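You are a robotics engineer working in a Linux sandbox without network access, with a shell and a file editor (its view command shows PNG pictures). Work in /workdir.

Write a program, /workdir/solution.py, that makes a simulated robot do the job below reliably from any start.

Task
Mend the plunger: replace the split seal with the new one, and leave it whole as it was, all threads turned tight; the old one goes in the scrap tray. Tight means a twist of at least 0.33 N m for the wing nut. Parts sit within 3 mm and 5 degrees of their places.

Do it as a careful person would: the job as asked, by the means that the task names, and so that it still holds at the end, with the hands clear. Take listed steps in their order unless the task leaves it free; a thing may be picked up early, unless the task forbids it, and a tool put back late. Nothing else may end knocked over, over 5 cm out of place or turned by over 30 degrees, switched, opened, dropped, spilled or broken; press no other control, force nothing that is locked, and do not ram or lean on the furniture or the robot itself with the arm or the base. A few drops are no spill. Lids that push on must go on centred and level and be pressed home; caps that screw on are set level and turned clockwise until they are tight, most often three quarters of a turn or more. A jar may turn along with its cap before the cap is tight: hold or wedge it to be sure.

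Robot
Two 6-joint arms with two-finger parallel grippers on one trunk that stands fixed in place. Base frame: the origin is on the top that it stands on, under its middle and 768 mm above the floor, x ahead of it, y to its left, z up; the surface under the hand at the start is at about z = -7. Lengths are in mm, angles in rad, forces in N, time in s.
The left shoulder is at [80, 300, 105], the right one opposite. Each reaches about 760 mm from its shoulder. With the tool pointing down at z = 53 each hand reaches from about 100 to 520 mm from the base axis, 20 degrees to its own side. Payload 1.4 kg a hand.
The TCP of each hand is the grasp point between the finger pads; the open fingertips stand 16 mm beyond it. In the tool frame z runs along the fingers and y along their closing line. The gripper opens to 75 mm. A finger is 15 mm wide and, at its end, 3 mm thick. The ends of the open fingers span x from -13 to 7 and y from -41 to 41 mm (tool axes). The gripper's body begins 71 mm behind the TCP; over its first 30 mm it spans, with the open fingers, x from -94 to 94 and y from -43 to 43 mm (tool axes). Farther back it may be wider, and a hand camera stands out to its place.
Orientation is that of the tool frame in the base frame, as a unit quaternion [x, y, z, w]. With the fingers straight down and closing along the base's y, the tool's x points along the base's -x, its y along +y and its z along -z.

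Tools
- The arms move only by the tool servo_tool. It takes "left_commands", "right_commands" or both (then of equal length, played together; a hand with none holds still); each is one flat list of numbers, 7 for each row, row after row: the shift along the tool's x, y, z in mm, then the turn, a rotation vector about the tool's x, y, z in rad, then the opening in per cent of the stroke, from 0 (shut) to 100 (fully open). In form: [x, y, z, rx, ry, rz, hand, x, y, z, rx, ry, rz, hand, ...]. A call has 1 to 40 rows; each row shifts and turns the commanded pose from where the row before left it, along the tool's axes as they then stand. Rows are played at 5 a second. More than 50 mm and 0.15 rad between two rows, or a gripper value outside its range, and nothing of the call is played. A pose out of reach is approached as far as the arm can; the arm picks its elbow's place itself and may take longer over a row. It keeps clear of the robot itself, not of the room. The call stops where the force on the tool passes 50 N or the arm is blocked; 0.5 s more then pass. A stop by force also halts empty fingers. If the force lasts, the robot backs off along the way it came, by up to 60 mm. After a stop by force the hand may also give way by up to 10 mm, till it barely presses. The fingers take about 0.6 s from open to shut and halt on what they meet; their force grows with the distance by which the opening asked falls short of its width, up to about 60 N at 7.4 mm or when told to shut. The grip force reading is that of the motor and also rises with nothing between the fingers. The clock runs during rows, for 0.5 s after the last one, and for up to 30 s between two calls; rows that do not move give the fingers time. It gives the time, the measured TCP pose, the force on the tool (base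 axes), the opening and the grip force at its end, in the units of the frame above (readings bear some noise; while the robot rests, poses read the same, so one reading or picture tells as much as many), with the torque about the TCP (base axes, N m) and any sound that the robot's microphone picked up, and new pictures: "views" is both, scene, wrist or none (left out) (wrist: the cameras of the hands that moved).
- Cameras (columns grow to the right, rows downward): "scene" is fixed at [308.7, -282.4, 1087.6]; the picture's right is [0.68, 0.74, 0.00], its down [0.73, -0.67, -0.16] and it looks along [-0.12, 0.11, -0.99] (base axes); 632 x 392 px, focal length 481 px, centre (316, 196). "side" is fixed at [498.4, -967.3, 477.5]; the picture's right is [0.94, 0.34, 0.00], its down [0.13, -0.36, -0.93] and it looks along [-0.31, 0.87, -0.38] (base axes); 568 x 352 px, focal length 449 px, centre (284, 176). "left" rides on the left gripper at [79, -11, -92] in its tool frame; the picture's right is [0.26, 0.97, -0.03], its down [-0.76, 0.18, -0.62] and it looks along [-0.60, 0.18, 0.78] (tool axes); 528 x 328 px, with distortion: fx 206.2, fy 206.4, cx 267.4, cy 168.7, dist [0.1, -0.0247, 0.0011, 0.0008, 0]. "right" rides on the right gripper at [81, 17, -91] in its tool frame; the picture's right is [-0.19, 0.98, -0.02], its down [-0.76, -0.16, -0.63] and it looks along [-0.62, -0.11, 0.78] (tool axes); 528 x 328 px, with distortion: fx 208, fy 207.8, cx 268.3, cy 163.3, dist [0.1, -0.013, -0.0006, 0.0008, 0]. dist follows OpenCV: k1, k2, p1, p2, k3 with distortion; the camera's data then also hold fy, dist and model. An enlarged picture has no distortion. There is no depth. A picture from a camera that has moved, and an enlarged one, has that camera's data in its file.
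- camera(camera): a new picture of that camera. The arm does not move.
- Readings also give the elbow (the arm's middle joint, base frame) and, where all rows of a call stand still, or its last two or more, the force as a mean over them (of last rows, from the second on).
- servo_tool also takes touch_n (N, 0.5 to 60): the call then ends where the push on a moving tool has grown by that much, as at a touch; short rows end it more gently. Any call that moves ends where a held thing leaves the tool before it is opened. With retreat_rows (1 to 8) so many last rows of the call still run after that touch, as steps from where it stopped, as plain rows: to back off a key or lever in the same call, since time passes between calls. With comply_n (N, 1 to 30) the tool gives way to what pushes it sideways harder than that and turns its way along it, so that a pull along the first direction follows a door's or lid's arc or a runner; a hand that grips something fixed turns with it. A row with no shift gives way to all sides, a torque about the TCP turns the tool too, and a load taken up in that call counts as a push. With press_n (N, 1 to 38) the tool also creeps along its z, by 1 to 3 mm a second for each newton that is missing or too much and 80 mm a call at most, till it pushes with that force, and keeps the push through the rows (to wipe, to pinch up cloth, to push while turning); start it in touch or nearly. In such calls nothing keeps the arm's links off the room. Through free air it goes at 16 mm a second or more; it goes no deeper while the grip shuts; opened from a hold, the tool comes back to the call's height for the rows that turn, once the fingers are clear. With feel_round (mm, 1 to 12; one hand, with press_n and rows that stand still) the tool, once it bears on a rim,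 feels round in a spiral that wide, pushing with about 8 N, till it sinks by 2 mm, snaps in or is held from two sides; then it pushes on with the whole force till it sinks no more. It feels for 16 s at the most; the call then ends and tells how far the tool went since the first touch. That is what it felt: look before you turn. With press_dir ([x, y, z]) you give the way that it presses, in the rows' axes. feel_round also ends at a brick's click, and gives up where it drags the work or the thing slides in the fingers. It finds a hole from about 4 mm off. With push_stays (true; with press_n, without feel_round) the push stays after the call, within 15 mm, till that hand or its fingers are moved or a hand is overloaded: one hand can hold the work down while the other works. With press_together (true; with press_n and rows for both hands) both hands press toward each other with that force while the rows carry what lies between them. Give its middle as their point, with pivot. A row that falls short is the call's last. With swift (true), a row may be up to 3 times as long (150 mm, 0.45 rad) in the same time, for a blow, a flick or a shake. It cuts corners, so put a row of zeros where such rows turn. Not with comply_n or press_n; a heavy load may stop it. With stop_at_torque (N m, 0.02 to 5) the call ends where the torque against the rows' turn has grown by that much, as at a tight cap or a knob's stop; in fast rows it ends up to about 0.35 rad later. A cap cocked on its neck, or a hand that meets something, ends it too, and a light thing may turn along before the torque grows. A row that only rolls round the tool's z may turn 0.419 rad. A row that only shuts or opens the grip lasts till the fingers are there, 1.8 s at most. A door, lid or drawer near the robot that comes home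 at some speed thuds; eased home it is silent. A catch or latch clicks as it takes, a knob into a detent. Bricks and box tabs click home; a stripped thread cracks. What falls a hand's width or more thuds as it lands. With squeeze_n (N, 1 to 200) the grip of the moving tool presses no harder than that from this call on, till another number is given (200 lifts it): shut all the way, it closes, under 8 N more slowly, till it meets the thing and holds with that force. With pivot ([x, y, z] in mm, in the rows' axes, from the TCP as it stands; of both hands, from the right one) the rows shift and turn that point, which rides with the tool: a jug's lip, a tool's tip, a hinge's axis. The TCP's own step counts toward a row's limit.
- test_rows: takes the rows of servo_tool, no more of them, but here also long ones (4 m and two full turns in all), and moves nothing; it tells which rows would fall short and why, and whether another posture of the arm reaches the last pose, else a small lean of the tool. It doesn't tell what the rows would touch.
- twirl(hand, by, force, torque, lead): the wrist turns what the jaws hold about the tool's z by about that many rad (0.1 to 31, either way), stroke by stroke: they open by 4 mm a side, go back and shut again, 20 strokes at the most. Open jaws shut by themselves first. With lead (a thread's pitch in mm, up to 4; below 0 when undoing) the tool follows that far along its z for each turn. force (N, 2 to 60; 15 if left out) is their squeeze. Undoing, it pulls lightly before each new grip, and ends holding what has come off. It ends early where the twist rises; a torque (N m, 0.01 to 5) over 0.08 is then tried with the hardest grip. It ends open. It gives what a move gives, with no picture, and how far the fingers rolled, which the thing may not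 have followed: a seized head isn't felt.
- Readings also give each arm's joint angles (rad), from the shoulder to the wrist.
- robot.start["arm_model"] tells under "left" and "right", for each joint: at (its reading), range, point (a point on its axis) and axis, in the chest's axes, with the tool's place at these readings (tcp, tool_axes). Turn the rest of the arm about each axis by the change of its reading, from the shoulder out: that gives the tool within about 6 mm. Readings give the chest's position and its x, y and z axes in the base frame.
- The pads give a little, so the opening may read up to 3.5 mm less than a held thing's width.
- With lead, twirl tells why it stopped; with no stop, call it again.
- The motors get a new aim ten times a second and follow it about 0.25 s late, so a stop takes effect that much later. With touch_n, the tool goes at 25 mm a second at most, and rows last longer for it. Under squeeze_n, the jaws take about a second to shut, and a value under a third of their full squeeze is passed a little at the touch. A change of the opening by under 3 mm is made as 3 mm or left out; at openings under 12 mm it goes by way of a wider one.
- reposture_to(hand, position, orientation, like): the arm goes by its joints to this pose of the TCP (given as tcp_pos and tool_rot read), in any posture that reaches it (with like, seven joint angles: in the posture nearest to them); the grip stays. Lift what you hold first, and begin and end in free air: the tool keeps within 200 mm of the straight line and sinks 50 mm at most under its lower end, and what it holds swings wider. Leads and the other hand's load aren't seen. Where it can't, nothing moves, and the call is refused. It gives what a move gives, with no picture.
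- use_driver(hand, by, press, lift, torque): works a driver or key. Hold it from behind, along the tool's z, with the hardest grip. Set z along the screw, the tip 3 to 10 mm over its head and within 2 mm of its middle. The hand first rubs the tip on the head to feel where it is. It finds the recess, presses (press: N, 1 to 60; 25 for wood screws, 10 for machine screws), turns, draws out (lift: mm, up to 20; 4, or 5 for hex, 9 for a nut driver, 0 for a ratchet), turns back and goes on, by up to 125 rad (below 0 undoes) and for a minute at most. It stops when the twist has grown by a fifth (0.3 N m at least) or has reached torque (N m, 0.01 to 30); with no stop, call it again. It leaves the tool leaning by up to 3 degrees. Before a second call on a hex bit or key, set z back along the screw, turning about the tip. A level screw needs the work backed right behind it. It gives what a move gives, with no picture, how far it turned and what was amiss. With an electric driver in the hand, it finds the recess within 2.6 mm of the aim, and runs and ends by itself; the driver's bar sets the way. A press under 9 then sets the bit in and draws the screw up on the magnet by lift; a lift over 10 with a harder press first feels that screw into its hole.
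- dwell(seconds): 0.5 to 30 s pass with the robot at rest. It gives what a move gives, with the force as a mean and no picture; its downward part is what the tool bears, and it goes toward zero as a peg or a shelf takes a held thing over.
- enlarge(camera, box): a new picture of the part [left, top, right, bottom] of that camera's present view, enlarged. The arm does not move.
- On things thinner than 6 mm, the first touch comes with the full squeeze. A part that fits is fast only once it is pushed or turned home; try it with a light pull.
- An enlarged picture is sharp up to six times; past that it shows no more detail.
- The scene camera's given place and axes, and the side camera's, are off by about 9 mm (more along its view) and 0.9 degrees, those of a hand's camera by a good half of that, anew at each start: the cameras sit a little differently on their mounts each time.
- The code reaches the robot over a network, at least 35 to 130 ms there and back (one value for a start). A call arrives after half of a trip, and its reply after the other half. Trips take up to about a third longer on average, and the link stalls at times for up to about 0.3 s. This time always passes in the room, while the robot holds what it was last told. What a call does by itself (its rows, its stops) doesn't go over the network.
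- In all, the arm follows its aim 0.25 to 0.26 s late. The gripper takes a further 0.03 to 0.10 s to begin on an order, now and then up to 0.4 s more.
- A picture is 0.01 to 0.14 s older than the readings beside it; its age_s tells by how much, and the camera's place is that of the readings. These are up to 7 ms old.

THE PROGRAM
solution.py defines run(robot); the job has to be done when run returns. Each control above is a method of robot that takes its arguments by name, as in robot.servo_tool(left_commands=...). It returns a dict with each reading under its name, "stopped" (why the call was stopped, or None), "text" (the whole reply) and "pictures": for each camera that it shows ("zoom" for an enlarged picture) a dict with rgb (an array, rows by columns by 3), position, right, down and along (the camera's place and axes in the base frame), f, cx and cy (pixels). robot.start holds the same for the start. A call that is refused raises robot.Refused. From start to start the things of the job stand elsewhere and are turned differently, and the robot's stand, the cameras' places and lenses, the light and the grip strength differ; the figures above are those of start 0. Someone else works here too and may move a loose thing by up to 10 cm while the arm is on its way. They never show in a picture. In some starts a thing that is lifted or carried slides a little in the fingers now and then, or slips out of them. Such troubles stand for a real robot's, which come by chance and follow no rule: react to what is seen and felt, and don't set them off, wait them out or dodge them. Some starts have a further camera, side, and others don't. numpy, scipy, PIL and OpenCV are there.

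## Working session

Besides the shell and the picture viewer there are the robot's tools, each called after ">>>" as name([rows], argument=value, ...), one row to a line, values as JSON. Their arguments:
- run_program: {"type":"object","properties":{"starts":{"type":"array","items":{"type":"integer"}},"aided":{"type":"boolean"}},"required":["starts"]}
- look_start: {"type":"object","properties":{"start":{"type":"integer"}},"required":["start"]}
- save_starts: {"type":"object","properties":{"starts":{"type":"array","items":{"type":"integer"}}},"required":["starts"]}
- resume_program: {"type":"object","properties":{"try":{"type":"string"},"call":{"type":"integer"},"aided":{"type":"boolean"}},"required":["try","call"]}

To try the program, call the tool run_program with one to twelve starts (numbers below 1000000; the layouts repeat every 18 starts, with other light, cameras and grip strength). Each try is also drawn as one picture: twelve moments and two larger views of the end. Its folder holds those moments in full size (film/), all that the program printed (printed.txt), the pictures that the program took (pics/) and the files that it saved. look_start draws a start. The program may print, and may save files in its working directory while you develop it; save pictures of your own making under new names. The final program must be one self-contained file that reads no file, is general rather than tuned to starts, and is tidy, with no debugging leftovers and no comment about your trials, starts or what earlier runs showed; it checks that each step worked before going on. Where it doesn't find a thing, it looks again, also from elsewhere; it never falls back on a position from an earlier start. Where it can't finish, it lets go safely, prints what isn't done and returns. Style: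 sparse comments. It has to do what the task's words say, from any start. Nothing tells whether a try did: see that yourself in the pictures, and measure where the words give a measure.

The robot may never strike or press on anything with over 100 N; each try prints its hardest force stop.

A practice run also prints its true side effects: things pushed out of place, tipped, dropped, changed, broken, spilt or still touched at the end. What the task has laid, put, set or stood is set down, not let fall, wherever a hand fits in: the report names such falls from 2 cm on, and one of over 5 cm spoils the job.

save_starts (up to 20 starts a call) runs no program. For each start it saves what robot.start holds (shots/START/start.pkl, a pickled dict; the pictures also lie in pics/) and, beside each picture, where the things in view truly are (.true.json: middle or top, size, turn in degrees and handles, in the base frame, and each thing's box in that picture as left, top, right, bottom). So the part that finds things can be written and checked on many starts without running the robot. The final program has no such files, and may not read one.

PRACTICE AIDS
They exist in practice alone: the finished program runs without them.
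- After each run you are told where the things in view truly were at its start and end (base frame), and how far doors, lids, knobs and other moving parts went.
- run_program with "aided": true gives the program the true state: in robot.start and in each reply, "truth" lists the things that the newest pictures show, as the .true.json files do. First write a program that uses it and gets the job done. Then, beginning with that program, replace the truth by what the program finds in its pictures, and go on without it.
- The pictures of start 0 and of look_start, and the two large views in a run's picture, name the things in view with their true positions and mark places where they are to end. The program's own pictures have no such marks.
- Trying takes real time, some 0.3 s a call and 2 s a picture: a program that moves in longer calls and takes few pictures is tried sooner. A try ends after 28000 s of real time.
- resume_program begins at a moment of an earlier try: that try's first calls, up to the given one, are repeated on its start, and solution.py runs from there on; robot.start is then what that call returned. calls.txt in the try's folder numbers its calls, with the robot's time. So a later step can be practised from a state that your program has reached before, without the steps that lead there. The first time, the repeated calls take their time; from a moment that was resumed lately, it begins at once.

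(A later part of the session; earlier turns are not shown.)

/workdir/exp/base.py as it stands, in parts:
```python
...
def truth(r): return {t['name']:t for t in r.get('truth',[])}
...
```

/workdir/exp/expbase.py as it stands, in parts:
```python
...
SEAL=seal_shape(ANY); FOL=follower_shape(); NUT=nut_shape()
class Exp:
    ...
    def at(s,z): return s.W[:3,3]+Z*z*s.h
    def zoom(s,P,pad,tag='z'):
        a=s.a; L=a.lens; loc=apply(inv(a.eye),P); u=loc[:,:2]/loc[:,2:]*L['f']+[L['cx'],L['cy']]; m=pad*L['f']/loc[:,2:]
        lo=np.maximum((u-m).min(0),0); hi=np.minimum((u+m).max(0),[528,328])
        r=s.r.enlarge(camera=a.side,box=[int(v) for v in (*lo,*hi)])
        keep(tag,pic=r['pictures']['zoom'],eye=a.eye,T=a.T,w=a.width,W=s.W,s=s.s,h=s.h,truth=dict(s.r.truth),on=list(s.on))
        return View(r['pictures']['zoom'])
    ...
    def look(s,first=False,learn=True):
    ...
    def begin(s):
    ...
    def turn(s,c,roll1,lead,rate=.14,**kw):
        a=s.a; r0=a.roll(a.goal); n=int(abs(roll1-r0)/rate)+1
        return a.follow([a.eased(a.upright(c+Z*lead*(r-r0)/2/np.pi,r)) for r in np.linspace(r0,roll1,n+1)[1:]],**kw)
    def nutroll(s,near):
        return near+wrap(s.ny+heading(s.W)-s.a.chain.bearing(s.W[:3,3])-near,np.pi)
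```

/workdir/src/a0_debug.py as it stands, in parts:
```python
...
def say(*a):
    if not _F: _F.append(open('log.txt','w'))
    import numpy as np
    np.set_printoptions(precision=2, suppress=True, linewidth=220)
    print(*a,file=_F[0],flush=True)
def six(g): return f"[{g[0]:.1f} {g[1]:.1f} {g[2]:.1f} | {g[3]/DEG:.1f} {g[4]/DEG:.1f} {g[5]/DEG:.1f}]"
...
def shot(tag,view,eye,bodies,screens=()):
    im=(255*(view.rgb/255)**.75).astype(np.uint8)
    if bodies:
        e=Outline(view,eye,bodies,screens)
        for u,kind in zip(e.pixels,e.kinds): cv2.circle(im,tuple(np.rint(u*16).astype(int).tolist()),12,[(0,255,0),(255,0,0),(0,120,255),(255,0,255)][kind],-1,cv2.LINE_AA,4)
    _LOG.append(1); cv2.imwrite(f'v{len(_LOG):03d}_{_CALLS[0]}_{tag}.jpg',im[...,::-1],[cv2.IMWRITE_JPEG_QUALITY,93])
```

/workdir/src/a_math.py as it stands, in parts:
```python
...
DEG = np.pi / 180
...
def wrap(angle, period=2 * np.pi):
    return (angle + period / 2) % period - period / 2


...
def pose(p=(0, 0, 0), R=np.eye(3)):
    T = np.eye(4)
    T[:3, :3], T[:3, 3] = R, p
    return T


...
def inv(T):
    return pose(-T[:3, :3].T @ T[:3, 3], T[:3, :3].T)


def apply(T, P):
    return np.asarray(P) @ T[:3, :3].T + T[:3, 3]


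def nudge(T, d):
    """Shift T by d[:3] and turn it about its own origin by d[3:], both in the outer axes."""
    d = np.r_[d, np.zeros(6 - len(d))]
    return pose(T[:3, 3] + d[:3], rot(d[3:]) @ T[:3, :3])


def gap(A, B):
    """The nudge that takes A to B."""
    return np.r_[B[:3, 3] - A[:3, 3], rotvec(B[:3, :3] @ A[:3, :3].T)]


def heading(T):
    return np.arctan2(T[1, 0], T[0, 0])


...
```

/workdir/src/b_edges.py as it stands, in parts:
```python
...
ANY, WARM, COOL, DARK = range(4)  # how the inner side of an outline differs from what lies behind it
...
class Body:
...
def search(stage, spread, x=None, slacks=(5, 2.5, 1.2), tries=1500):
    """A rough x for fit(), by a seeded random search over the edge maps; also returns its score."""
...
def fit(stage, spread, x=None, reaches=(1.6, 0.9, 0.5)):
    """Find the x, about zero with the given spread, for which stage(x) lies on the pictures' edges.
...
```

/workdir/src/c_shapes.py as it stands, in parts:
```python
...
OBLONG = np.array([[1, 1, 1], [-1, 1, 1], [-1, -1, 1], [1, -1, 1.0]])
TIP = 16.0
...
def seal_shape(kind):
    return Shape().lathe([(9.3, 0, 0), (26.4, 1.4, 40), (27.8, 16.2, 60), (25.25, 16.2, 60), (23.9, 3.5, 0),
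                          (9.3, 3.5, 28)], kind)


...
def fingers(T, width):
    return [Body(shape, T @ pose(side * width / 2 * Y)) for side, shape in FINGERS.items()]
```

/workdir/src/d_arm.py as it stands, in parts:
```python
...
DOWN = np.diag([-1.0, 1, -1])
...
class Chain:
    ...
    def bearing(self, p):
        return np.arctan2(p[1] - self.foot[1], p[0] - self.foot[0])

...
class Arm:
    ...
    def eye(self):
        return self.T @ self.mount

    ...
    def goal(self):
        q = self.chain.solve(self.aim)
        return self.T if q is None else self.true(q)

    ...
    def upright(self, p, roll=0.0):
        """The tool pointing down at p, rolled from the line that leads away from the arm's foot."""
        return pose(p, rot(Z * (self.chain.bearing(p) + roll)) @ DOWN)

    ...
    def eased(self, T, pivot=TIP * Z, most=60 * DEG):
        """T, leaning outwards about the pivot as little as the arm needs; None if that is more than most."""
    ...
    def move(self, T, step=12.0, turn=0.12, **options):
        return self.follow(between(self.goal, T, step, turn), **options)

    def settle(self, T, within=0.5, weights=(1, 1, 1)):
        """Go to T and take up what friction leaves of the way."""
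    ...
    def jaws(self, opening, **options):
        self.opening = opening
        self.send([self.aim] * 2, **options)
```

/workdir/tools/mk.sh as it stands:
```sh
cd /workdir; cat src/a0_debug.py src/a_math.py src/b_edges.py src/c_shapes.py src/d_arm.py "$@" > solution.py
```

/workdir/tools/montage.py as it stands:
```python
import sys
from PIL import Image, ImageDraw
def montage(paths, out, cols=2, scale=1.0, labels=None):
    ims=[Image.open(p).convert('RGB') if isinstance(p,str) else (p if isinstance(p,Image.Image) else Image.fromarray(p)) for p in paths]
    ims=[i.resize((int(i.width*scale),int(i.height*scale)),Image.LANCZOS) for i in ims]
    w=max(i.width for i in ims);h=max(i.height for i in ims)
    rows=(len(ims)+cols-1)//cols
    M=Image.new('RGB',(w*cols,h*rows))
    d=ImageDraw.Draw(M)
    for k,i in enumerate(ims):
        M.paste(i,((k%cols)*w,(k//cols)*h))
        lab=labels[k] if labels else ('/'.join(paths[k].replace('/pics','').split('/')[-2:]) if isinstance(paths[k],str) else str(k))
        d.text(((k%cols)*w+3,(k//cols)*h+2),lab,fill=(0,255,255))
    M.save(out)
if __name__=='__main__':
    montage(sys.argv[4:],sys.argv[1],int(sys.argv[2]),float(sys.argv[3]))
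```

```bash
cd /workdir && for n in 14 16; do grep -E "^pull|^look" runs/009_start$n/log.txt | sed -E "s/\{'name.*'yaw': ([-0-9.]+).*'foot_top_z': (\[[^]]*\]).*/ yaw \1 \2/; s/([0-9]\.[0-9]{2})[0-9]+/\1/g" | cut -c1-150; grep "turn<" runs/009_start$n/log.txt | tail -4 | cut -c1-150; done; ls runs/009_start16/*.jpg | tail -4; python3 tools/montage.py view/m.png 2 1.5 $(ls runs/009_start16/*.jpg | tail -2) $(ls runs/009_start14/*.jpg | tail -2)
```

```text
look tcp off [-2.4 4.1 -3.4 | 0.2 -0.8 -2.9] score 0.79 met 0.90 k 1.02 gap -0.1 ny -96  yaw -96.0 [81.0, 98.0]
look tcp off [-0.6 -2.2 -0.3 | -0.2 -0.3 -0.0] score 0.79 met 0.88 k 1.02 gap 0.0 ny -94  yaw -96.0 [81.0, 98.0]
look tcp off [-1.2 0.3 1.0 | 0.2 0.3 0.1] score 0.91 met 0.89 k 1.02 gap -0.2 ny -97  yaw -96.0 [81.0, 98.0]
look tcp off [0.4 -0.6 -0.1 | 0.0 -0.1 -0.1] score 0.79 met 0.91 k 1.02 gap -0.2 ny -96  yaw -96.0 [81.0, 98.0]
look tcp off [0.2 0.1 -0.4 | -0.3 -0.0 -0.3] score 0.79 met 0.90 k 1.02 gap -0.1 ny -96  yaw -96.0 [81.0, 98.0]
pull 0 0.29 0.38 0.11
pull 1 0.09 1.94 0.75
look tcp off [0.6 -0.6 0.8 | 0.1 -0.0 -0.1] score 0.77 met 0.88 k 1.02 gap 0.5 ny 144  yaw 143.0 [82.0, 99.0]
pull 2 0.19 2.71 1.13
pull 3 -0.00 2.59 1.77
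look tcp off [0.2 -0.3 0.5 | 0.1 -0.0 0.1] score 0.78 met 0.88 k 1.02 gap 1.7 ny 504  yaw 143.0 [83.0, 101.0]
pull 4 -0.00 1.45 2.37
pull 5 0.49 3.22 3.01
look tcp off [-0.1 0.2 0.5 | 0.1 0.0 0.1] score 0.78 met 0.88 k 1.02 gap 3.1 ny 863  yaw 143.0 [85.0, 102.0]
pull 6 0.19 2.98 3.69
pull 7 0.20 2.47 4.33
look tcp off [0.7 -0.8 0.6 | 0.1 0.0 -0.1] score 0.76 met 0.86 k 1.02 gap 4.3 ny 1224  yaw 143.0 [86.0, 103.0]
pull 8 0.19 1.33 4.98
pull 9 0.30 2.47 5.62
look tcp off [-0.1 -0.2 0.8 | 0.1 -0.0 0.1] score 0.77 met 0.87 k 1.02 gap 5.6 ny 1584  yaw 144.0 [87.0, 104.0]
pull 10 0.39 1.63 6.27
pull 11 0.29 3.55 6.91
look tcp off [0.3 -0.1 0.8 | 0.0 0.0 0.1] score 0.75 met 0.88 k 1.02 gap 6.9 ny 1944  yaw 144.0 [88.0, 106.0]
pull 12 0.39 1.80 7.55
pull 13 0.39 1.14 8.19
look tcp off [-0.2 -0.1 0.8 | 0.1 0.0 0.1] score 0.76 met 0.87 k 1.02 gap 8.2 ny 2304  yaw 143.0 [90.0, 107.0]
pull 14 0.49 1.80 8.86
pull 15 3.59 5.11 9.50
look tcp off [-0.0 -0.3 0.6 | 0.0 -0.1 0.0] score 0.75 met 0.85 k 1.02 gap 9.3 ny 2664  yaw 144.0 [91.0, 108.0]
pull 16 4.89 5.96 9.94
look tcp off [-0.9 0.0 -0.3 | -0.0 -0.2 -0.1] score 0.73 met 0.79 k 1.02 gap 9.9 ny 2844  yaw -36.0 [110.0, 127.0]
   #175 t=304 turn<run n=23 p=[224.2 -67.2 107.3] roll=-91 err=[0.1 0.0 -0.1 | -0.0 -0.0 0.3] F=[ 0.8  1.7 -0.2] T=[-0.03 -0.02  0.06] w=59.8 g=0.1   
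   #178 t=313 turn<run n=23 p=[224.5 -66.5 109.1] roll=90 err=[0.4 0.7 -1.1 | -0.1 0.2 -0.3] F=[2.  2.6 1.1] T=[-0.04  0.   -0.03] w=16.0 g=25.8   
   #182 t=321 turn<run n=23 p=[223.4 -66.7 107.2] roll=-90 err=[-0.6 0.5 -0.9 | -0.1 0.1 0.2] F=[-0.7  0.5  0. ] T=[ 0.03 -0.03  0.02] w=59.6 g=0.1   
   #192 t=334 turn<run n=23 p=[224.5 -66.5 109.3] roll=90 err=[0.5 0.8 -1.6 | 0.1 0.4 -0.2] F=[0.2 1.7 0.1] T=[-0.02  0.05  0.02] w=16.0 g=27.3   
look tcp off [5.1 -7.8 -4.2 | -2.0 1.6 0.8] score 0.79 met 0.86 k 0.98 gap 0.1 ny 68  yaw 68.0 [95.0, 114.0]
look tcp off [-0.5 -0.9 -1.2 | -0.7 0.4 0.1] score 0.76 met 0.84 k 0.98 gap 0.4 ny 67  yaw 68.0 [95.0, 114.0]
look tcp off [-1.1 0.7 1.5 | 0.1 0.2 0.3] score 0.74 met 0.83 k 0.99 gap 0.2 ny 67  yaw 68.0 [95.0, 114.0]
look tcp off [0.8 0.0 0.3 | -0.1 -0.0 -0.2] score 0.79 met 0.86 k 0.99 gap 0.2 ny 67  yaw 68.0 [95.0, 114.0]
look tcp off [1.4 0.4 0.6 | -0.0 -0.3 -0.3] score 0.77 met 0.87 k 0.99 gap 0.2 ny 68  yaw 68.0 [95.0, 114.0]
pull 0 0.53 2.56 0.50
pull 1 0.14 2.11 1.13
look tcp off [-0.1 0.0 0.9 | 0.1 -0.1 0.2] score 0.77 met 0.85 k 0.99 gap 1.2 ny 323  yaw -37.0 [96.0, 115.0]
pull 2 0.31 2.41 1.81
pull 3 0.34 3.90 2.44
look tcp off [0.2 0.1 0.9 | 0.1 -0.2 0.2] score 0.76 met 0.83 k 0.99 gap 2.5 ny 683  yaw -38.0 [97.0, 117.0]
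pull 4 0.18 2.13 3.18
pull 5 0.39 3.20 3.82
look tcp off [1.1 -0.8 1.1 | 0.2 -0.2 -0.1] score 0.75 met 0.83 k 0.99 gap 4.0 ny 1043  yaw -37.0 [99.0, 118.0]
pull 6 0.25 2.24 4.65
pull 7 0.33 4.50 5.29
look tcp off [0.3 -0.1 0.7 | 0.1 -0.2 0.1] score 0.75 met 0.82 k 0.99 gap 5.5 ny 1403  yaw -37.0 [100.0, 120.0]
pull 8 -0.04 2.78 6.12
pull 9 0.44 2.34 6.76
look tcp off [0.2 -0.3 0.7 | 0.1 -0.2 0.2] score 0.74 met 0.83 k 0.99 gap 6.9 ny 1762  yaw -38.0 [102.0, 121.0]
pull 10 3.89 5.89 7.58
pull 11 3.94 4.89 8.22
look tcp off [-0.1 0.3 1.0 | 0.1 -0.3 0.2] score 0.74 met 0.83 k 0.99 gap 7.4 ny 2122  yaw -39.0 [102.0, 122.0]
pull 12 5.02 6.49 8.02
look tcp off [-0.7 0.3 -0.9 | -0.2 -0.3 0.0] score 0.72 met 0.72 k 0.99 gap 8.0 ny 2302  yaw 142.0 [122.0, 142.0]
   #143 t=243 turn<run n=23 p=[254.9 -31.1 116.9] roll=-91 err=[-1.2 0.9 -0.8 | -0.2 0.0 0.5] F=[4.4 2.7 2.5] T=[-0.02  0.06  0.05] w=59.8 g=0.0   
   #151 t=256 turn<run n=23 p=[256.6 -32.2 118.8] roll=90 err=[0.7 -0.1 -1.7 | -0.3 0.3 -0.4] F=[-1.7 -2.2 -0.8] T=[ 0.04 -0.03 -0.07] w=18.7 g=28.0  
   #155 t=265 turn<run n=23 p=[254.3 -32.1 117.4] roll=-90 err=[-1.7 0.0 -1.2 | -0.3 0.3 0.6] F=[-2.7 -3.6 -1.7] T=[ 0.04 -0.03 -0.02] w=60.1 g=0.0   
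   #164 t=278 turn<run n=23 p=[257.  -32.7 120. ] roll=90 err=[1.1 -0.6 -1.2 | -0.0 0.2 -0.2] F=[1.3 4.4 1.6] T=[ 0.05 -0.05 -0.01] w=18.7 g=27.7   
runs/009_start16/v011_137_look.jpg
runs/009_start16/v012_162_look.jpg
runs/009_start16/v013_168_look.jpg
runs/009_start16/v014_169_held.jpg
```

View /workdir/view/m.png

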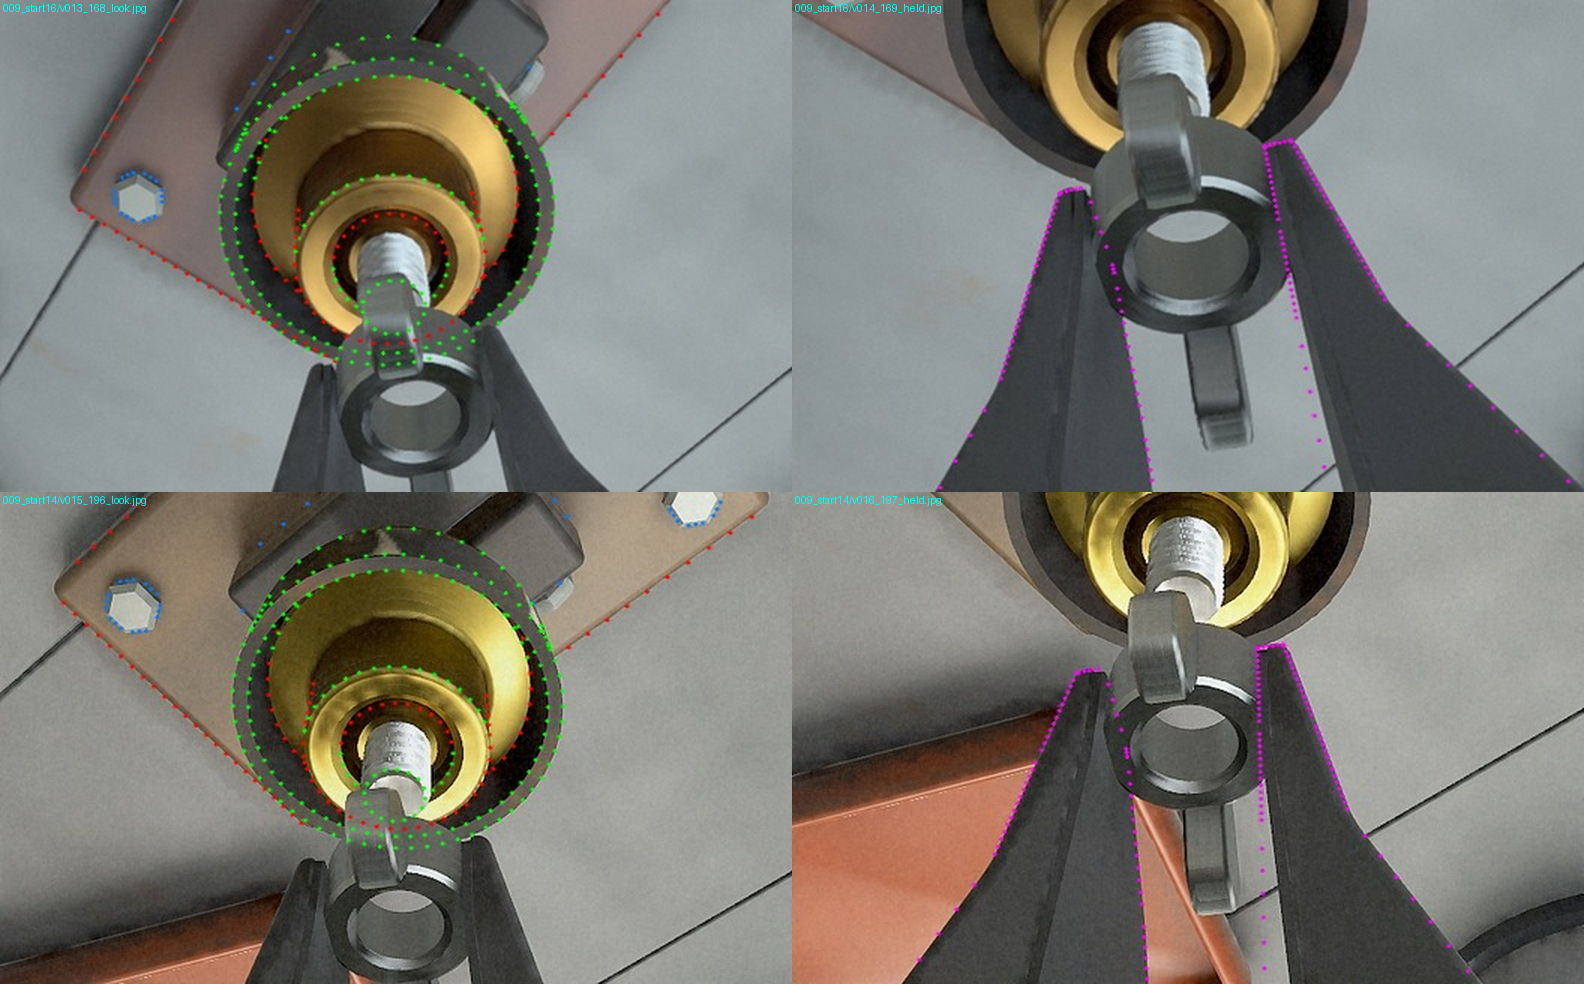

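```bash
cd /workdir
cat > exp/e6.py <<'EOF'
SH={'nut':NUT,'fol':FOL,'seal':SEAL,'new':seal_shape(WARM)}
GRIP={'nut':(1.8,30),'fol':(14,25),'seal':(6,12),'new':(6,12)}
def go(a,p,roll=0,z=None):
    g=a.goal; z=z or max(g[2,3],p[2])
    a.move(a.eased(a.upright([*g[:2,3],z],a.roll(g))))
    a.move(a.eased(a.upright([*p[:2],z],roll)),step=25)
    a.move(a.eased(a.upright(p,roll)))
def see(e,name,P,sp,tag):
    a=e.a; sc=(e.s,e.s,e.h); v=e.zoom(apply(P,np.vstack([OBLONG*[24,24,0],OBLONG*[24,24,20]])),2*sp[0],tag+name)
    st=lambda x:[(v,a.eye,[Body(SH[name],nudge(P,x),sc)],fingers(a.T,a.width))]
    x,score=search(st,sp); x,met,c=fit(st,sp,x); shot(tag+name,*st(x)[0])
    Q=nudge(P,x); say('see',tag,name,six(x),f'{score:.2f} {met:.2f}','in tool',six(gap(np.eye(4),pose(R=DOWN)@inv(a.T)@Q)))
    return Q
def park(e,name,p):
    a=e.a; up=GRIP[name][0]+TIP; z0=e.W[2,3]
    go(a,[*p,z0+up+12]); see(e,name,a.T@pose(Z*up,DOWN),[1,.5,1,.03,.03,.03],'held')
    for i in range(9): a.move(nudge(a.goal,-2*Z))
    a.move(nudge(a.goal,(a.T[2,3]-a.goal[2,3])*Z))
    P=a.T@pose(Z*up,DOWN); a.jaws(70); a.move(nudge(a.goal,Z*25)); return see(e,name,P,[2,2,2,.02,.02,.05],'parked')
def pick(e,name,P,rough=2):
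    a=e.a; up=GRIP[name][0]+TIP; a.opening=75
    roll=wrap(heading(P)-a.chain.bearing(P[:3,3]),np.pi) if name=='nut' else 0
    go(a,P[:3,3]+Z*(up+28),roll); P=see(e,name,P,[rough,rough,rough,.02,.02,.05],'pre')
    a.settle(a.eased(a.upright(P[:3,3]+Z*up,roll)),.7); a.jaws(0,squeeze_n=GRIP[name][1])
    a.move(nudge(a.goal,Z*20))
    return inv(a.T)@see(e,name,a.T@pose(Z*up,DOWN),[1,.5,1,.03,.03,.03],'held')
def lift_off(e,name,foot):
    a=e.a; up=GRIP[name][0]+TIP; a.opening=75
    go(a,e.at(110)+Z*(TIP+8)); e.look(learn=False)
    a.settle(a.upright(e.seen[:3,3]+Z*(foot*e.h+up)),.7); a.jaws(0,squeeze_n=GRIP[name][1])
    see(e,name,a.T@pose(Z*up,DOWN),[1,.5,1,.03,.03,.03],'grip')
    for i in range(4): a.move(nudge(a.goal,4*Z))
    a.move(a.eased(a.upright(e.seen[:3,3]+Z*(110*e.h+up+8))),step=5); e.on.remove(name)
def put_on(e,name,H,foot,roll=0):
    a=e.a; up=GRIP[name][0]+TIP
    go(a,e.at(110)+Z*(up+7),roll); e.look(learn=False)
    T=a.upright(e.seen[:3,3],roll); T=nudge(T,e.seen[:3,3]+Z*(110*e.h+3)-(T@H)[:3,3]); a.settle(T)
    see(e,name,a.T@H,[1,.5,1,.03,.03,.03],'over')
    for i in range(int((110-foot)*e.h+15)//4): a.move(nudge(a.goal,-4*Z),step=2.1)
    say('foot at',((a.T@H)[2,3]-e.seen[2,3])/e.h)
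    a.move(nudge(a.goal,(a.T[2,3]-a.goal[2,3]-2)*Z))
def run(robot):
    e=Exp(robot); a=e.a; T0=dict(e.r.truth); e.begin(); pitch=1.5*e.h
    for i in range(24):
        r0=e.nutroll(-20*DEG); r1=90*DEG; c=e.at(97)+Z*(e.gapz+1.8+TIP)
        a.jaws(60); e.turn(a.goal[:3,3],r0,0); a.settle(a.upright(c,r0),1)
        a.jaws(0,squeeze_n=30); w=a.width
        e.turn(c+Z*2,r1,pitch); e.ny+=r1-r0; e.gapz+=pitch*(r1-r0)/6.28
        z=a.T[2,3]; g=a.goal; a.move(nudge(g,Z*6)); say('pull',i,a.T[2,3]-z,a.T[2,3]-c[2],e.gapz)
        if a.T[2,3]-z>2.5: break
        a.move(nudge(g,-2*Z))
    a.move(a.eased(nudge(a.goal,Z*12))); e.on.remove('nut')
    off=e.W[:3,3]-e.W0[:3,3]; z0=e.W[2,3]
    Pn=park(e,'nut',(340,-250)); lift_off(e,'fol',72); Pf=park(e,'fol',(330,-370)); lift_off(e,'seal',68)
    tr=np.array(T0['scrap tray']['centre'])+off
    go(a,[*tr[:2],z0+45]); a.jaws(70); go(a,e.at(110)+Z*(TIP+8))
    for roll in (70,0,-70,0): a.move(a.eased(a.upright(e.at(110)+Z*(TIP+8),roll*DEG))); roll and e.look(learn=False)
    H=pick(e,'new',pose([*(np.array(T0['new seal']['centre'])+off)[:2],z0]),7)
    put_on(e,'new',H,68); a.jaws(75); go(a,e.at(110)+Z*(TIP+8)); e.on.append('seal'); e.look(learn=False); say(e.r.truth['new seal'])
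    H=pick(e,'fol',Pf); put_on(e,'fol',H,72); a.jaws(75); go(a,e.at(110)+Z*(TIP+8)); e.on.append('fol'); e.look(learn=False); say(e.r.truth['brass follower'])
    H=pick(e,'nut',Pn); put_on(e,'nut',H,110,90*DEG); e.on.append('nut'); e.gapz=(a.T@H)[2,3]-e.at(97)[2]
    for i in range(22):
        c=e.at(97)+Z*(e.gapz+1.8+TIP)
        if i: a.jaws(60); e.turn(a.goal[:3,3],90*DEG,0); a.settle(a.upright(c,90*DEG),1)
        e.ny=a.chain.bearing(c)+90*DEG-heading(e.W)
        if i%4==1: e.look(learn=False)
        if i: a.jaws(0,squeeze_n=60)
        if e.turn(c-Z*2,-90*DEG,pitch,rate=.1,stop_at_torque=.5): break
        e.gapz-=pitch/2
    e.ny=a.chain.bearing(c)+a.roll(a.T)-heading(e.W)
    shot('tight',e.zoom([c-Z*10],25),a.eye,fingers(a.T,a.width))
    a.jaws(60); a.move(a.eased(nudge(a.goal,Z*30))); e.look(learn=False); go(a,[300,-300,150])
EOF
sh tools/mk.sh exp/expbase.py exp/e6.py
```

```text
(no output)
```

>>> run_program(starts=[14,16], aided=true)

```text
start 14: the program ran to its end; ended at 575 s after 357 calls; force stops 0; side effects: none; picture: runs/010_start14/film.png
truly, at the start (base frame, mm): new seal middle [215.0, -244.0, 3.0], turned -107.0 degrees; brass follower middle [220.0, -67.0, 70.0], turned -96.0 degrees; wing nut middle [220.0, -67.0, 90.0], turned -96.0 degrees; split seal middle [220.0, -67.0, 63.0], turned -96.0 degrees; pump scrap top [158.0, 85.0, -1.0], turned -118.0 degrees; soap box middle [618.0, 258.0, 22.0], turned -52.0 degrees; leaflet middle [534.0, -60.0, 116.0], turned -80.0 degrees; pump barrel middle [464.0, -580.0, 118.0], turned -123.0 degrees; mosquito coil box middle [664.0, 386.0, 13.0], turned -78.0 degrees; scrap tray middle [158.0, 85.0, 6.0], turned -118.0 degrees
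truly, at the end (base frame, mm): new seal middle [220.0, -67.0, 63.0], turned -71.0 degrees; brass follower middle [221.0, -67.0, 70.0], turned -94.0 degrees; wing nut middle [292.0, 141.0, 4.0], turned -34.0 degrees; split seal middle [158.0, 85.0, 6.0], turned -75.0 degrees; pump scrap top [158.0, 85.0, -1.0], turned -118.0 degrees; soap box middle [618.0, 258.0, 22.0], turned -52.0 degrees; mosquito coil box middle [664.0, 386.0, 13.0], turned -78.0 degrees; pump barrel middle [464.0, -580.0, 118.0], turned -123.0 degrees; scrap tray middle [158.0, 85.0, 6.0], turned -118.0 degrees; leaflet middle [534.0, -60.0, 116.0], turned -80.0 degrees

start 16: the program ran to its end; ended at 819 s after 428 calls; force stops 0; side effects: none; picture: runs/010_start16/film.png
truly, at the start (base frame, mm): new seal middle [205.0, -226.0, 6.0], turned 170.0 degrees; brass follower middle [265.0, -31.0, 82.0], turned -87.0 degrees; wing nut middle [265.0, -31.0, 105.0], turned 68.0 degrees; split seal middle [265.0, -31.0, 74.0], turned -87.0 degrees; pump scrap top [306.0, 236.0, 2.0], turned -89.0 degrees; scrap tray middle [306.0, 236.0, 11.0], turned -89.0 degrees; soap box middle [714.0, 347.0, 28.0], turned -41.0 degrees; leaflet middle [591.0, 18.0, 132.0], turned -88.0 degrees; pump barrel middle [690.0, -442.0, 140.0], turned 175.0 degrees; mosquito coil box middle [719.0, 523.0, 62.0], turned -46.0 degrees
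truly, at the end (base frame, mm): new seal middle [208.0, -231.0, 6.0], turned 172.0 degrees; brass follower middle [265.0, -31.0, 94.0], turned -80.0 degrees; wing nut middle [130.0, -195.0, 7.0], turned 30.0 degrees; split seal middle [264.0, -31.0, 87.0], turned -87.0 degrees; pump scrap top [306.0, 236.0, 2.0], turned -89.0 degrees; scrap tray middle [306.0, 236.0, 11.0], turned -89.0 degrees; soap box middle [714.0, 347.0, 28.0], turned -41.0 degrees; leaflet middle [591.0, 18.0, 132.0], turned -88.0 degrees; mosquito coil box middle [719.0, 523.0, 62.0], turned -46.0 degrees; pump barrel middle [690.0, -442.0, 140.0], turned 175.0 degrees
```

```bash
cd /workdir && cat > tools/lg.sh <<'EOF'
# usage: lg.sh rundir from to  (compact log between call numbers)
awk -v a=$2 -v b=$3 '/^   #/{n=substr($1,2)+0} n>=a&&n<=b' /workdir/runs/$1/log.txt | sed -E "s/ t=[0-9]+ / /; s/<[a-z_<>]+ n=[0-9]+//; s/ \| [-0-9. ]+\] F/] F/; s/ T=\[ *[^ ]+ +[^ ]+ +([^] ]+) *\]/ Tz=\1/; s/\{'name.*'yaw': ([-0-9.]+).*'foot_top_z': (\[[^]]*\]).*/ yaw \1 \2/; s/([0-9]\.[0-9]{2})[0-9]+/\1/g; s/ +/ /g" | cut -c1-${4:-170}
EOF
sh tools/lg.sh 010_start14 125 262 | grep -v " go \| settle "
```

```text
 #126 jaws p=[223.8 -66.6 108.9] roll=-90 err=[-0.0 0.1 0.6] F=[-0.9 0.3 -0.2] Tz=0. w=16.4 g=26.4 {'squeeze_n': 30} 
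 #127 turn p=[224.3 -66.9 110.7] roll=90 err=[0.5 -0.1 -0.2] F=[2. 1.4 1. ] Tz=-0.05 w=16.4 g=26.4 
 #128 run p=[224. -67.8 110.7] roll=90 err=[0.2 -1.0 -6.2] F=[ 1. -1.6 -5.3] Tz=-0.02 w=16.4 g=26.7 
pull 14 -0.00 2.48 9.37
 #129 run p=[224.3 -66.8 110.5] roll=90 err=[0.5 0.0 1.6] F=[1. 0.5 2. ] Tz=0. w=16.4 g=25.6 
 #130 jaws p=[224.6 -66.1 109.1] roll=90 err=[0.8 0.7 0.2] F=[0.2 1. 0.6] Tz=0.01 w=60.0 g=0.0 
 #131 turn p=[224.1 -65.9 108.3] roll=-90 err=[0.2 0.9 -0.7] F=[-1.8 -2.6 -1.6] Tz=0.05 w=60.0 g=0.1 
 #134 jaws p=[223.8 -66.5 109. ] roll=-90 err=[0.5 0.9 -0.5] F=[1.3 0.7 1.2] Tz=-0.01 w=16.4 g=26.0 {'squeeze_n': 30} 
 #135 turn p=[224.2 -66.6 110.7] roll=90 err=[0.4 0.2 -0.8] F=[2. 2. 1.4] Tz=-0.01 w=16.4 g=25.7 
 #136 run p=[224.3 -68.2 114.8] roll=90 err=[0.4 -1.4 -2.7] F=[ 0.5 0.4 -0.3] Tz=-0.02 w=16.4 g=25.9 
pull 15 4.09 5.92 10.04
 #137 run p=[224.2 -67. 127.7] roll=90 err=[0.3 -0.2 -1.8] F=[-1.2 -2.3 -2.5] Tz=-0.01 w=16.4 g=25.9 
see held nut [-0.1 0.1 -0.3 | 0.2 0.0 0.1] 0.52 0.49 in tool [-0.1 0.1 -18.1 | 0.2 -0.0 0.1]
 #142 park p=[ 341.4 -249.1 23.5] roll=0 err=[1.4 0.9 0.4] F=[ 0.5 -0.3 0.9] Tz=-0.02 w=16.4 g=25.9 
 #143 park p=[ 341.5 -249.4 21.4] roll=0 err=[1.5 0.6 0.3] F=[0.7 0.4 1.2] Tz=-0.02 w=16.4 g=26.0 
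 #144 park p=[ 340.8 -249.4 19.7] roll=0 err=[0.9 0.6 0.6] F=[-4.2 0.1 -0.3] Tz=-0.05 w=16.4 g=26.3 
 #145 park p=[ 341.4 -248.7 17.9] roll=0 err=[1.5 1.3 0.8] F=[-0.5 0.7 0.2] Tz=0.02 w=16.4 g=26.5 
 #146 park p=[ 340.6 -248.9 15.9] roll=0 err=[0.7 1.1 0.8] F=[ 0.2 0.3 -0.4] Tz=-0.04 w=16.4 g=25.9 
 #147 park p=[ 341.3 -249. 14.4] roll=0 err=[1.4 1.0 1.3] F=[-1.5 0.6 0.8] Tz=-0.03 w=16.4 g=26.4 
 #148 park p=[ 340.8 -248.9 13.1] roll=0 err=[1.0 1.1 2.0] F=[-2. -0.1 1.8] Tz=0.04 w=16.4 g=26.0 
 #149 park p=[ 340.9 -249.2 13.1] roll=0 err=[1.1 0.7 4.0] F=[ 0.6 -0.2 2.8] Tz=-0.01 w=16.4 g=26.4 
 #150 park p=[ 340.9 -249.3 12.9] roll=0 err=[1.1 0.6 5.8] F=[-0.5 -1.2 4. ] Tz=-0.02 w=16.4 g=26.2 
 #151 park p=[ 340. -248.6 13.2] roll=0 err=[0.3 1.3 0.3] F=[-1. -1.3 0.5] Tz=0.02 w=16.4 g=26.4 
 #152 jaws p=[ 340. -248.9 12.8] roll=0 err=[0.3 1.0 -0.1] F=[ 0.5 -0.5 -0.3] Tz=0.01 w=69.6 g=0.0 
 #153 park p=[ 339.1 -248.9 35.9] roll=0 err=[-0.8 1.0 -2.0] F=[-0.8 0.4 -1.9] Tz=0.01 w=69.6 g=0.1 
see parked nut [0.4 -0.3 -0.7 | -0.1 0.1 -0.0] 0.50 0.49 in tool [1.6 -0.2 -41.2 | -0.0 -0.2 -0.0]
look tcp off [0.2 0.2 -0.5 | 0.1 -0.0 0.0] score 0.81 met 0.86 k 1.02 gap 10.0 ny 2665 yaw -12.0 [-5.0, 13.0]
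 #163 jaws p=[224.1 -66.9 89.8] roll=0 err=[-0.1 0.5 1.2] F=[-0.6 0.1 0. ] Tz=-0.01 w=24.8 g=21.5 {'squeeze_n': 25} 
see grip fol [0.0 -0.1 -0.9 | -0.2 0.3 0.0] 0.82 0.51 in tool [-0.1 -0.1 -30.9 | 0.1 0.3 0.0]
 #165 lift_off p=[223.8 -67.3 90. ] roll=0 err=[-0.4 0.2 -2.6] F=[-1.4 -2.1 -2.1] Tz=-0.01 w=24.8 g=21.6 
 #166 lift_off p=[224.2 -67.6 94.3] roll=0 err=[-0.0 -0.1 -2.3] F=[-1. -1.6 -2.6] Tz=-0.02 w=24.8 g=22.1 
 #167 lift_off p=[224.3 -66.8 97.6] roll=0 err=[0.2 0.8 -3.0] F=[-0.9 -0.9 -1.9] Tz=-0.02 w=24.8 g=22.1 
 #168 lift_off p=[224.2 -66.5 101.4] roll=0 err=[0.1 1.2 -3.2] F=[-0.7 -0.4 -2.1] Tz=-0.01 w=24.8 g=21.7 
 #169 lift_off p=[223.8 -67.2 127.5] roll=0 err=[0.2 -0.1 -4.2] F=[-0.1 -0.9 -2.5] Tz=0. w=24.8 g=22.5 
see held fol [-0.1 -0.2 -1.1 | 0.3 0.5 0.0] 0.87 0.63 in tool [-0.1 -0.2 -31.1 | 0.2 0.6 0.0]
 #174 park p=[ 332.5 -369.9 34.6] roll=0 err=[2.5 0.1 -0.8] F=[-0.2 0. -0.7] Tz=0.01 w=24.4 g=21.8 
 #175 park p=[ 332.4 -369.8 33.1] roll=0 err=[2.4 0.2 -0.3] F=[ 0.7 0.6 -0.4] Tz=0.04 w=24.4 g=22.1 
 #176 park p=[ 332.2 -369.2 31.9] roll=0 err=[2.2 0.7 0.5] F=[ 0.1 -0.3 0.8] Tz=0. w=24.4 g=21.6 
 #177 park p=[ 331.7 -369.3 29.6] roll=0 err=[1.7 0.6 0.2] F=[-0.6 -0.6 -0.7] Tz=0.03 w=24.4 g=21.2 
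 #178 park p=[ 331.8 -369.6 27.4] roll=0 err=[1.9 0.3 -0.0] F=[-0.1 0. -0.8] Tz=-0.01 w=24.4 g=22.0 
 #179 park p=[ 331.3 -369.7 25.7] roll=0 err=[1.4 0.2 0.3] F=[-1.6 1. -0.5] Tz=-0.02 w=24.4 g=21.9 
 #180 park p=[ 332.1 -369.2 25. ] roll=0 err=[2.2 0.6 1.6] F=[-0.3 0.5 0.4] Tz=-0.02 w=24.4 g=21.7 
 #181 park p=[ 332.1 -369.5 24.8] roll=0 err=[2.2 0.3 3.4] F=[0.9 0.2 1.5] Tz=0.02 w=24.4 g=22.0 
 #182 park p=[ 332.1 -369.6 24.6] roll=0 err=[2.2 0.2 5.2] F=[ 1.1 -0.3 3.4] Tz=-0.01 w=24.4 g=21.3 
 #183 park p=[ 331.5 -370. 25.1] roll=0 err=[1.6 -0.3 0.5] F=[ 3.5 -1. -0.9] Tz=-0.02 w=24.4 g=22.2 
 #184 jaws p=[ 330.8 -369.1 25.1] roll=0 err=[0.9 0.6 0.5] F=[-1.2 -0.1 -0.1] Tz=-0.01 w=69.6 g=0.1 
 #185 park p=[ 329.8 -369.1 46.6] roll=0 err=[-0.1 0.7 -3.0] F=[ 0.5 0.2 -0.2] Tz=-0.03 w=69.6 g=0.1 
see parked fol [-0.3 -0.5 -1.9 | -0.8 0.5 -0.0] 0.84 0.64 in tool [2.2 -1.1 -53.4 | -0.9 -0.3 -0.1]
look tcp off [0.1 -0.0 -0.3 | -0.0 0.0 0.1] score 0.82 met 0.94 k 1.02 gap 10.0 ny 2665 yaw -12.0 [-5.0, 13.0]
 #198 jaws p=[223.8 -66.8 77.9] roll=-0 err=[-0.7 0.5 0.0] F=[-0.8 0.3 0.2] Tz=-0.01 w=46.8 g=14.1 {'squeeze_n': 12} 
see grip seal [0.2 0.0 0.7 | 0.5 -0.4 -0.0] 0.80 0.79 in tool [0.1 -0.2 -21.3 | -0.1 -0.6 -0.0]
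 #200 lift_off p=[223.5 -67.3 78.7] roll=-0 err=[-1.0 0.0 -3.2] F=[-1.5 -1.3 -3.2] Tz=0.02 w=46.8 g=13.5 
 #201 lift_off p=[224.1 -67.5 81.6] roll=0 err=[-0.5 -0.2 -4.3] F=[-1.9 -0.6 -3.1] Tz=0.02 w=46.8 g=13.5 
 #202 lift_off p=[224. -67.1 84.7] roll=0 err=[-0.6 0.2 -5.2] F=[-0.8 -1.3 -2.8] Tz=0.05 w=46.8 g=14.0 
 #203 lift_off p=[224. -66.9 88.6] roll=0 err=[-0.7 0.3 -5.3] F=[ 0. -0.5 -3.3] Tz=-0.01 w=46.8 g=13.7 
 #204 lift_off p=[223.5 -66.7 121.5] roll=0 err=[-0.2 -0.1 -2.1] F=[-0.3 0.6 -0.7] Tz=0. w=46.8 g=13.6 
 #208 jaws p=[160.8 84.9 41.6] roll=0 err=[-1.0 -0.3 1.2] F=[-0.1 -0.8 0.1] Tz=-0.05 w=69.8 g=0.2 
 #212 run p=[224. -66.5 117. ] roll=70 err=[0.3 0.3 -0.3] F=[1.6 3. 1. ] Tz=-0.01 w=69.8 g=0.1 
look tcp off [0.2 -0.6 -0.3 | -0.1 0.1 -0.1] score 0.81 met 0.82 k 1.02 gap 10.0 ny 2665 yaw -12.0 [-5.0, 13.0]
 #215 run p=[223.7 -66.7 117.6] roll=0 err=[-0.1 0.1 0.3] F=[-0.4 -1. 0. ] Tz=-0.04 w=69.8 g=0.1 
 #216 run p=[224.4 -66.7 116. ] roll=-69 err=[0.6 0.0 -1.2] F=[1.1 1.8 0.8] Tz=0.05 w=69.8 g=0.0 
look tcp off [-1.0 0.5 0.6 | 0.0 -0.0 0.2] score 0.85 met 0.81 k 1.02 gap 10.0 ny 2665 yaw -12.0 [-5.0, 13.0]
 #219 run p=[223.9 -67.2 118. ] roll=-0 err=[0.1 -0.4 0.7] F=[-0.7 -1. -0.9] Tz=-0.01 w=69.8 g=0.2 
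see pre new [-1.7 -1.0 -0.9 | -0.2 1.2 -0.0] 0.93 0.83 in tool [-3.1 0.9 -51.7 | -0.1 1.5 -20.1]
 #227 jaws p=[ 217.5 -244. 18.6] roll=-0 err=[3.6 2.2 8.8] F=[ 0.5 -0.4 0.6] Tz=0.03 w=46.6 g=8.1 {'squeeze_n': 12} 
 #228 pick p=[ 217.4 -244.9 37. ] roll=0 err=[3.6 1.3 7.1] F=[-0.4 -0.1 -1.2] Tz=0.01 w=46.6 g=8.1 
see held new [-1.0 -0.4 -1.8 | -0.4 1.1 0.0] 0.86 0.92 in tool [-1.1 0.0 -23.8 | -0.0 1.2 0.0]
look tcp off [0.2 -0.5 -0.3 | 0.2 -0.2 0.0] score 0.69 met 0.70 k 1.02 gap 10.0 ny 2665 yaw -12.0 [-5.0, 13.0]
see over new [0.2 0.1 -0.3 | -0.1 -0.2 0.0] 0.81 0.88 in tool [-0.9 -0.1 -24.1 | -0.2 1.2 0.0]
 #238 put_on p=[223.8 -66.1 115.8] roll=1 err=[2.0 1.0 8.7] F=[0.2 0.6 0.6] Tz=-0.02 w=46.6 g=8.3 
 #239 put_on p=[222.9 -65.1 111.9] roll=1 err=[1.2 2.0 8.8] F=[0.6 0.3 0.8] Tz=0.04 w=46.6 g=8.2 
 #240 put_on p=[222.5 -65.2 107.7] roll=1 err=[0.8 1.9 8.6] F=[ 2. 1.4 -0.1] Tz=0.02 w=46.6 g=7.5 
 #241 put_on p=[222.6 -65.4 104.4] roll=1 err=[1.0 1.8 9.3] F=[-0.2 0.3 0.3] Tz=-0.01 w=46.6 g=7.7 
 #242 put_on p=[222.8 -65.1 102.3] roll=1 err=[1.2 2.0 11.2] F=[0.7 0.2 1.8] Tz=-0.02 w=46.6 g=7.6 
 #243 put_on p=[222.9 -65.8 99.6] roll=1 err=[1.4 1.3 12.5] F=[ 0. -1.2 1.7] Tz=0. w=46.6 g=7.9 
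 #244 put_on p=[223.1 -65.9 96.9] roll=1 err=[1.7 1.3 13.8] F=[ 0.5 -0.1 1.7] Tz=0.01 w=46.6 g=7.5 
 #245 put_on p=[223.3 -65.7 93.1] roll=1 err=[1.9 1.5 14.0] F=[0.6 1.2 2.8] Tz=0.02 w=46.6 g=7.7 
 #246 put_on p=[222.8 -65.9 89. ] roll=1 err=[1.5 1.3 13.9] F=[0.7 0.2 3. ] Tz=0.01 w=46.6 g=8.2 
 #247 put_on p=[222.9 -65.8 84.2] roll=1 err=[1.5 1.5 13.1] F=[0.3 1. 2.7] Tz=0. w=46.6 g=7.9 
 #248 put_on p=[222.8 -66. 81.1] roll=1 err=[1.5 1.3 14.0] F=[0.8 0.2 2. ] Tz=0. w=46.6 g=7.4 
 #249 put_on p=[222.7 -65.8 80.8] roll=1 err=[1.5 1.6 17.7] F=[1.3 1.7 6.3] Tz=0.01 w=46.6 g=7.5 
 #250 put_on p=[223. -66. 80.1] roll=1 err=[1.8 1.4 21.0] F=[2.3 1.7 9.7] Tz=-0.01 w=46.8 g=8.5 
foot at 68.18
 #251 put_on p=[222.4 -66.1 84.9] roll=1 err=[1.3 1.2 6.8] F=[-0.9 -2. -1.1] Tz=0.03 w=46.8 g=8.2 
 #252 jaws p=[222.8 -66. 85.6] roll=1 err=[1.7 1.3 7.5] F=[ 0. -1.1 -1.2] Tz=0. w=74.8 g=0.0 
look tcp off [0.1 0.1 -0.6 | 0.3 0.1 0.1] score 0.80 met 0.81 k 1.03 gap 10.0 ny 2665 yaw -12.0 [-5.0, 13.0]
 yaw -71.0 [60.0, 75.0]
see pre fol [0.7 0.4 -0.6 | -0.4 -0.7 0.1] 0.86 0.66 in tool [-5.0 -4.2 -67.8 | -1.1 -0.3 -0.8]
```

```bash
cd /workdir && python3 tools/montage.py view/m.png 4 0.9 $(ls runs/010_start14/*.jpg | sed -n 6,29p)
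```

```text
(no output)
```

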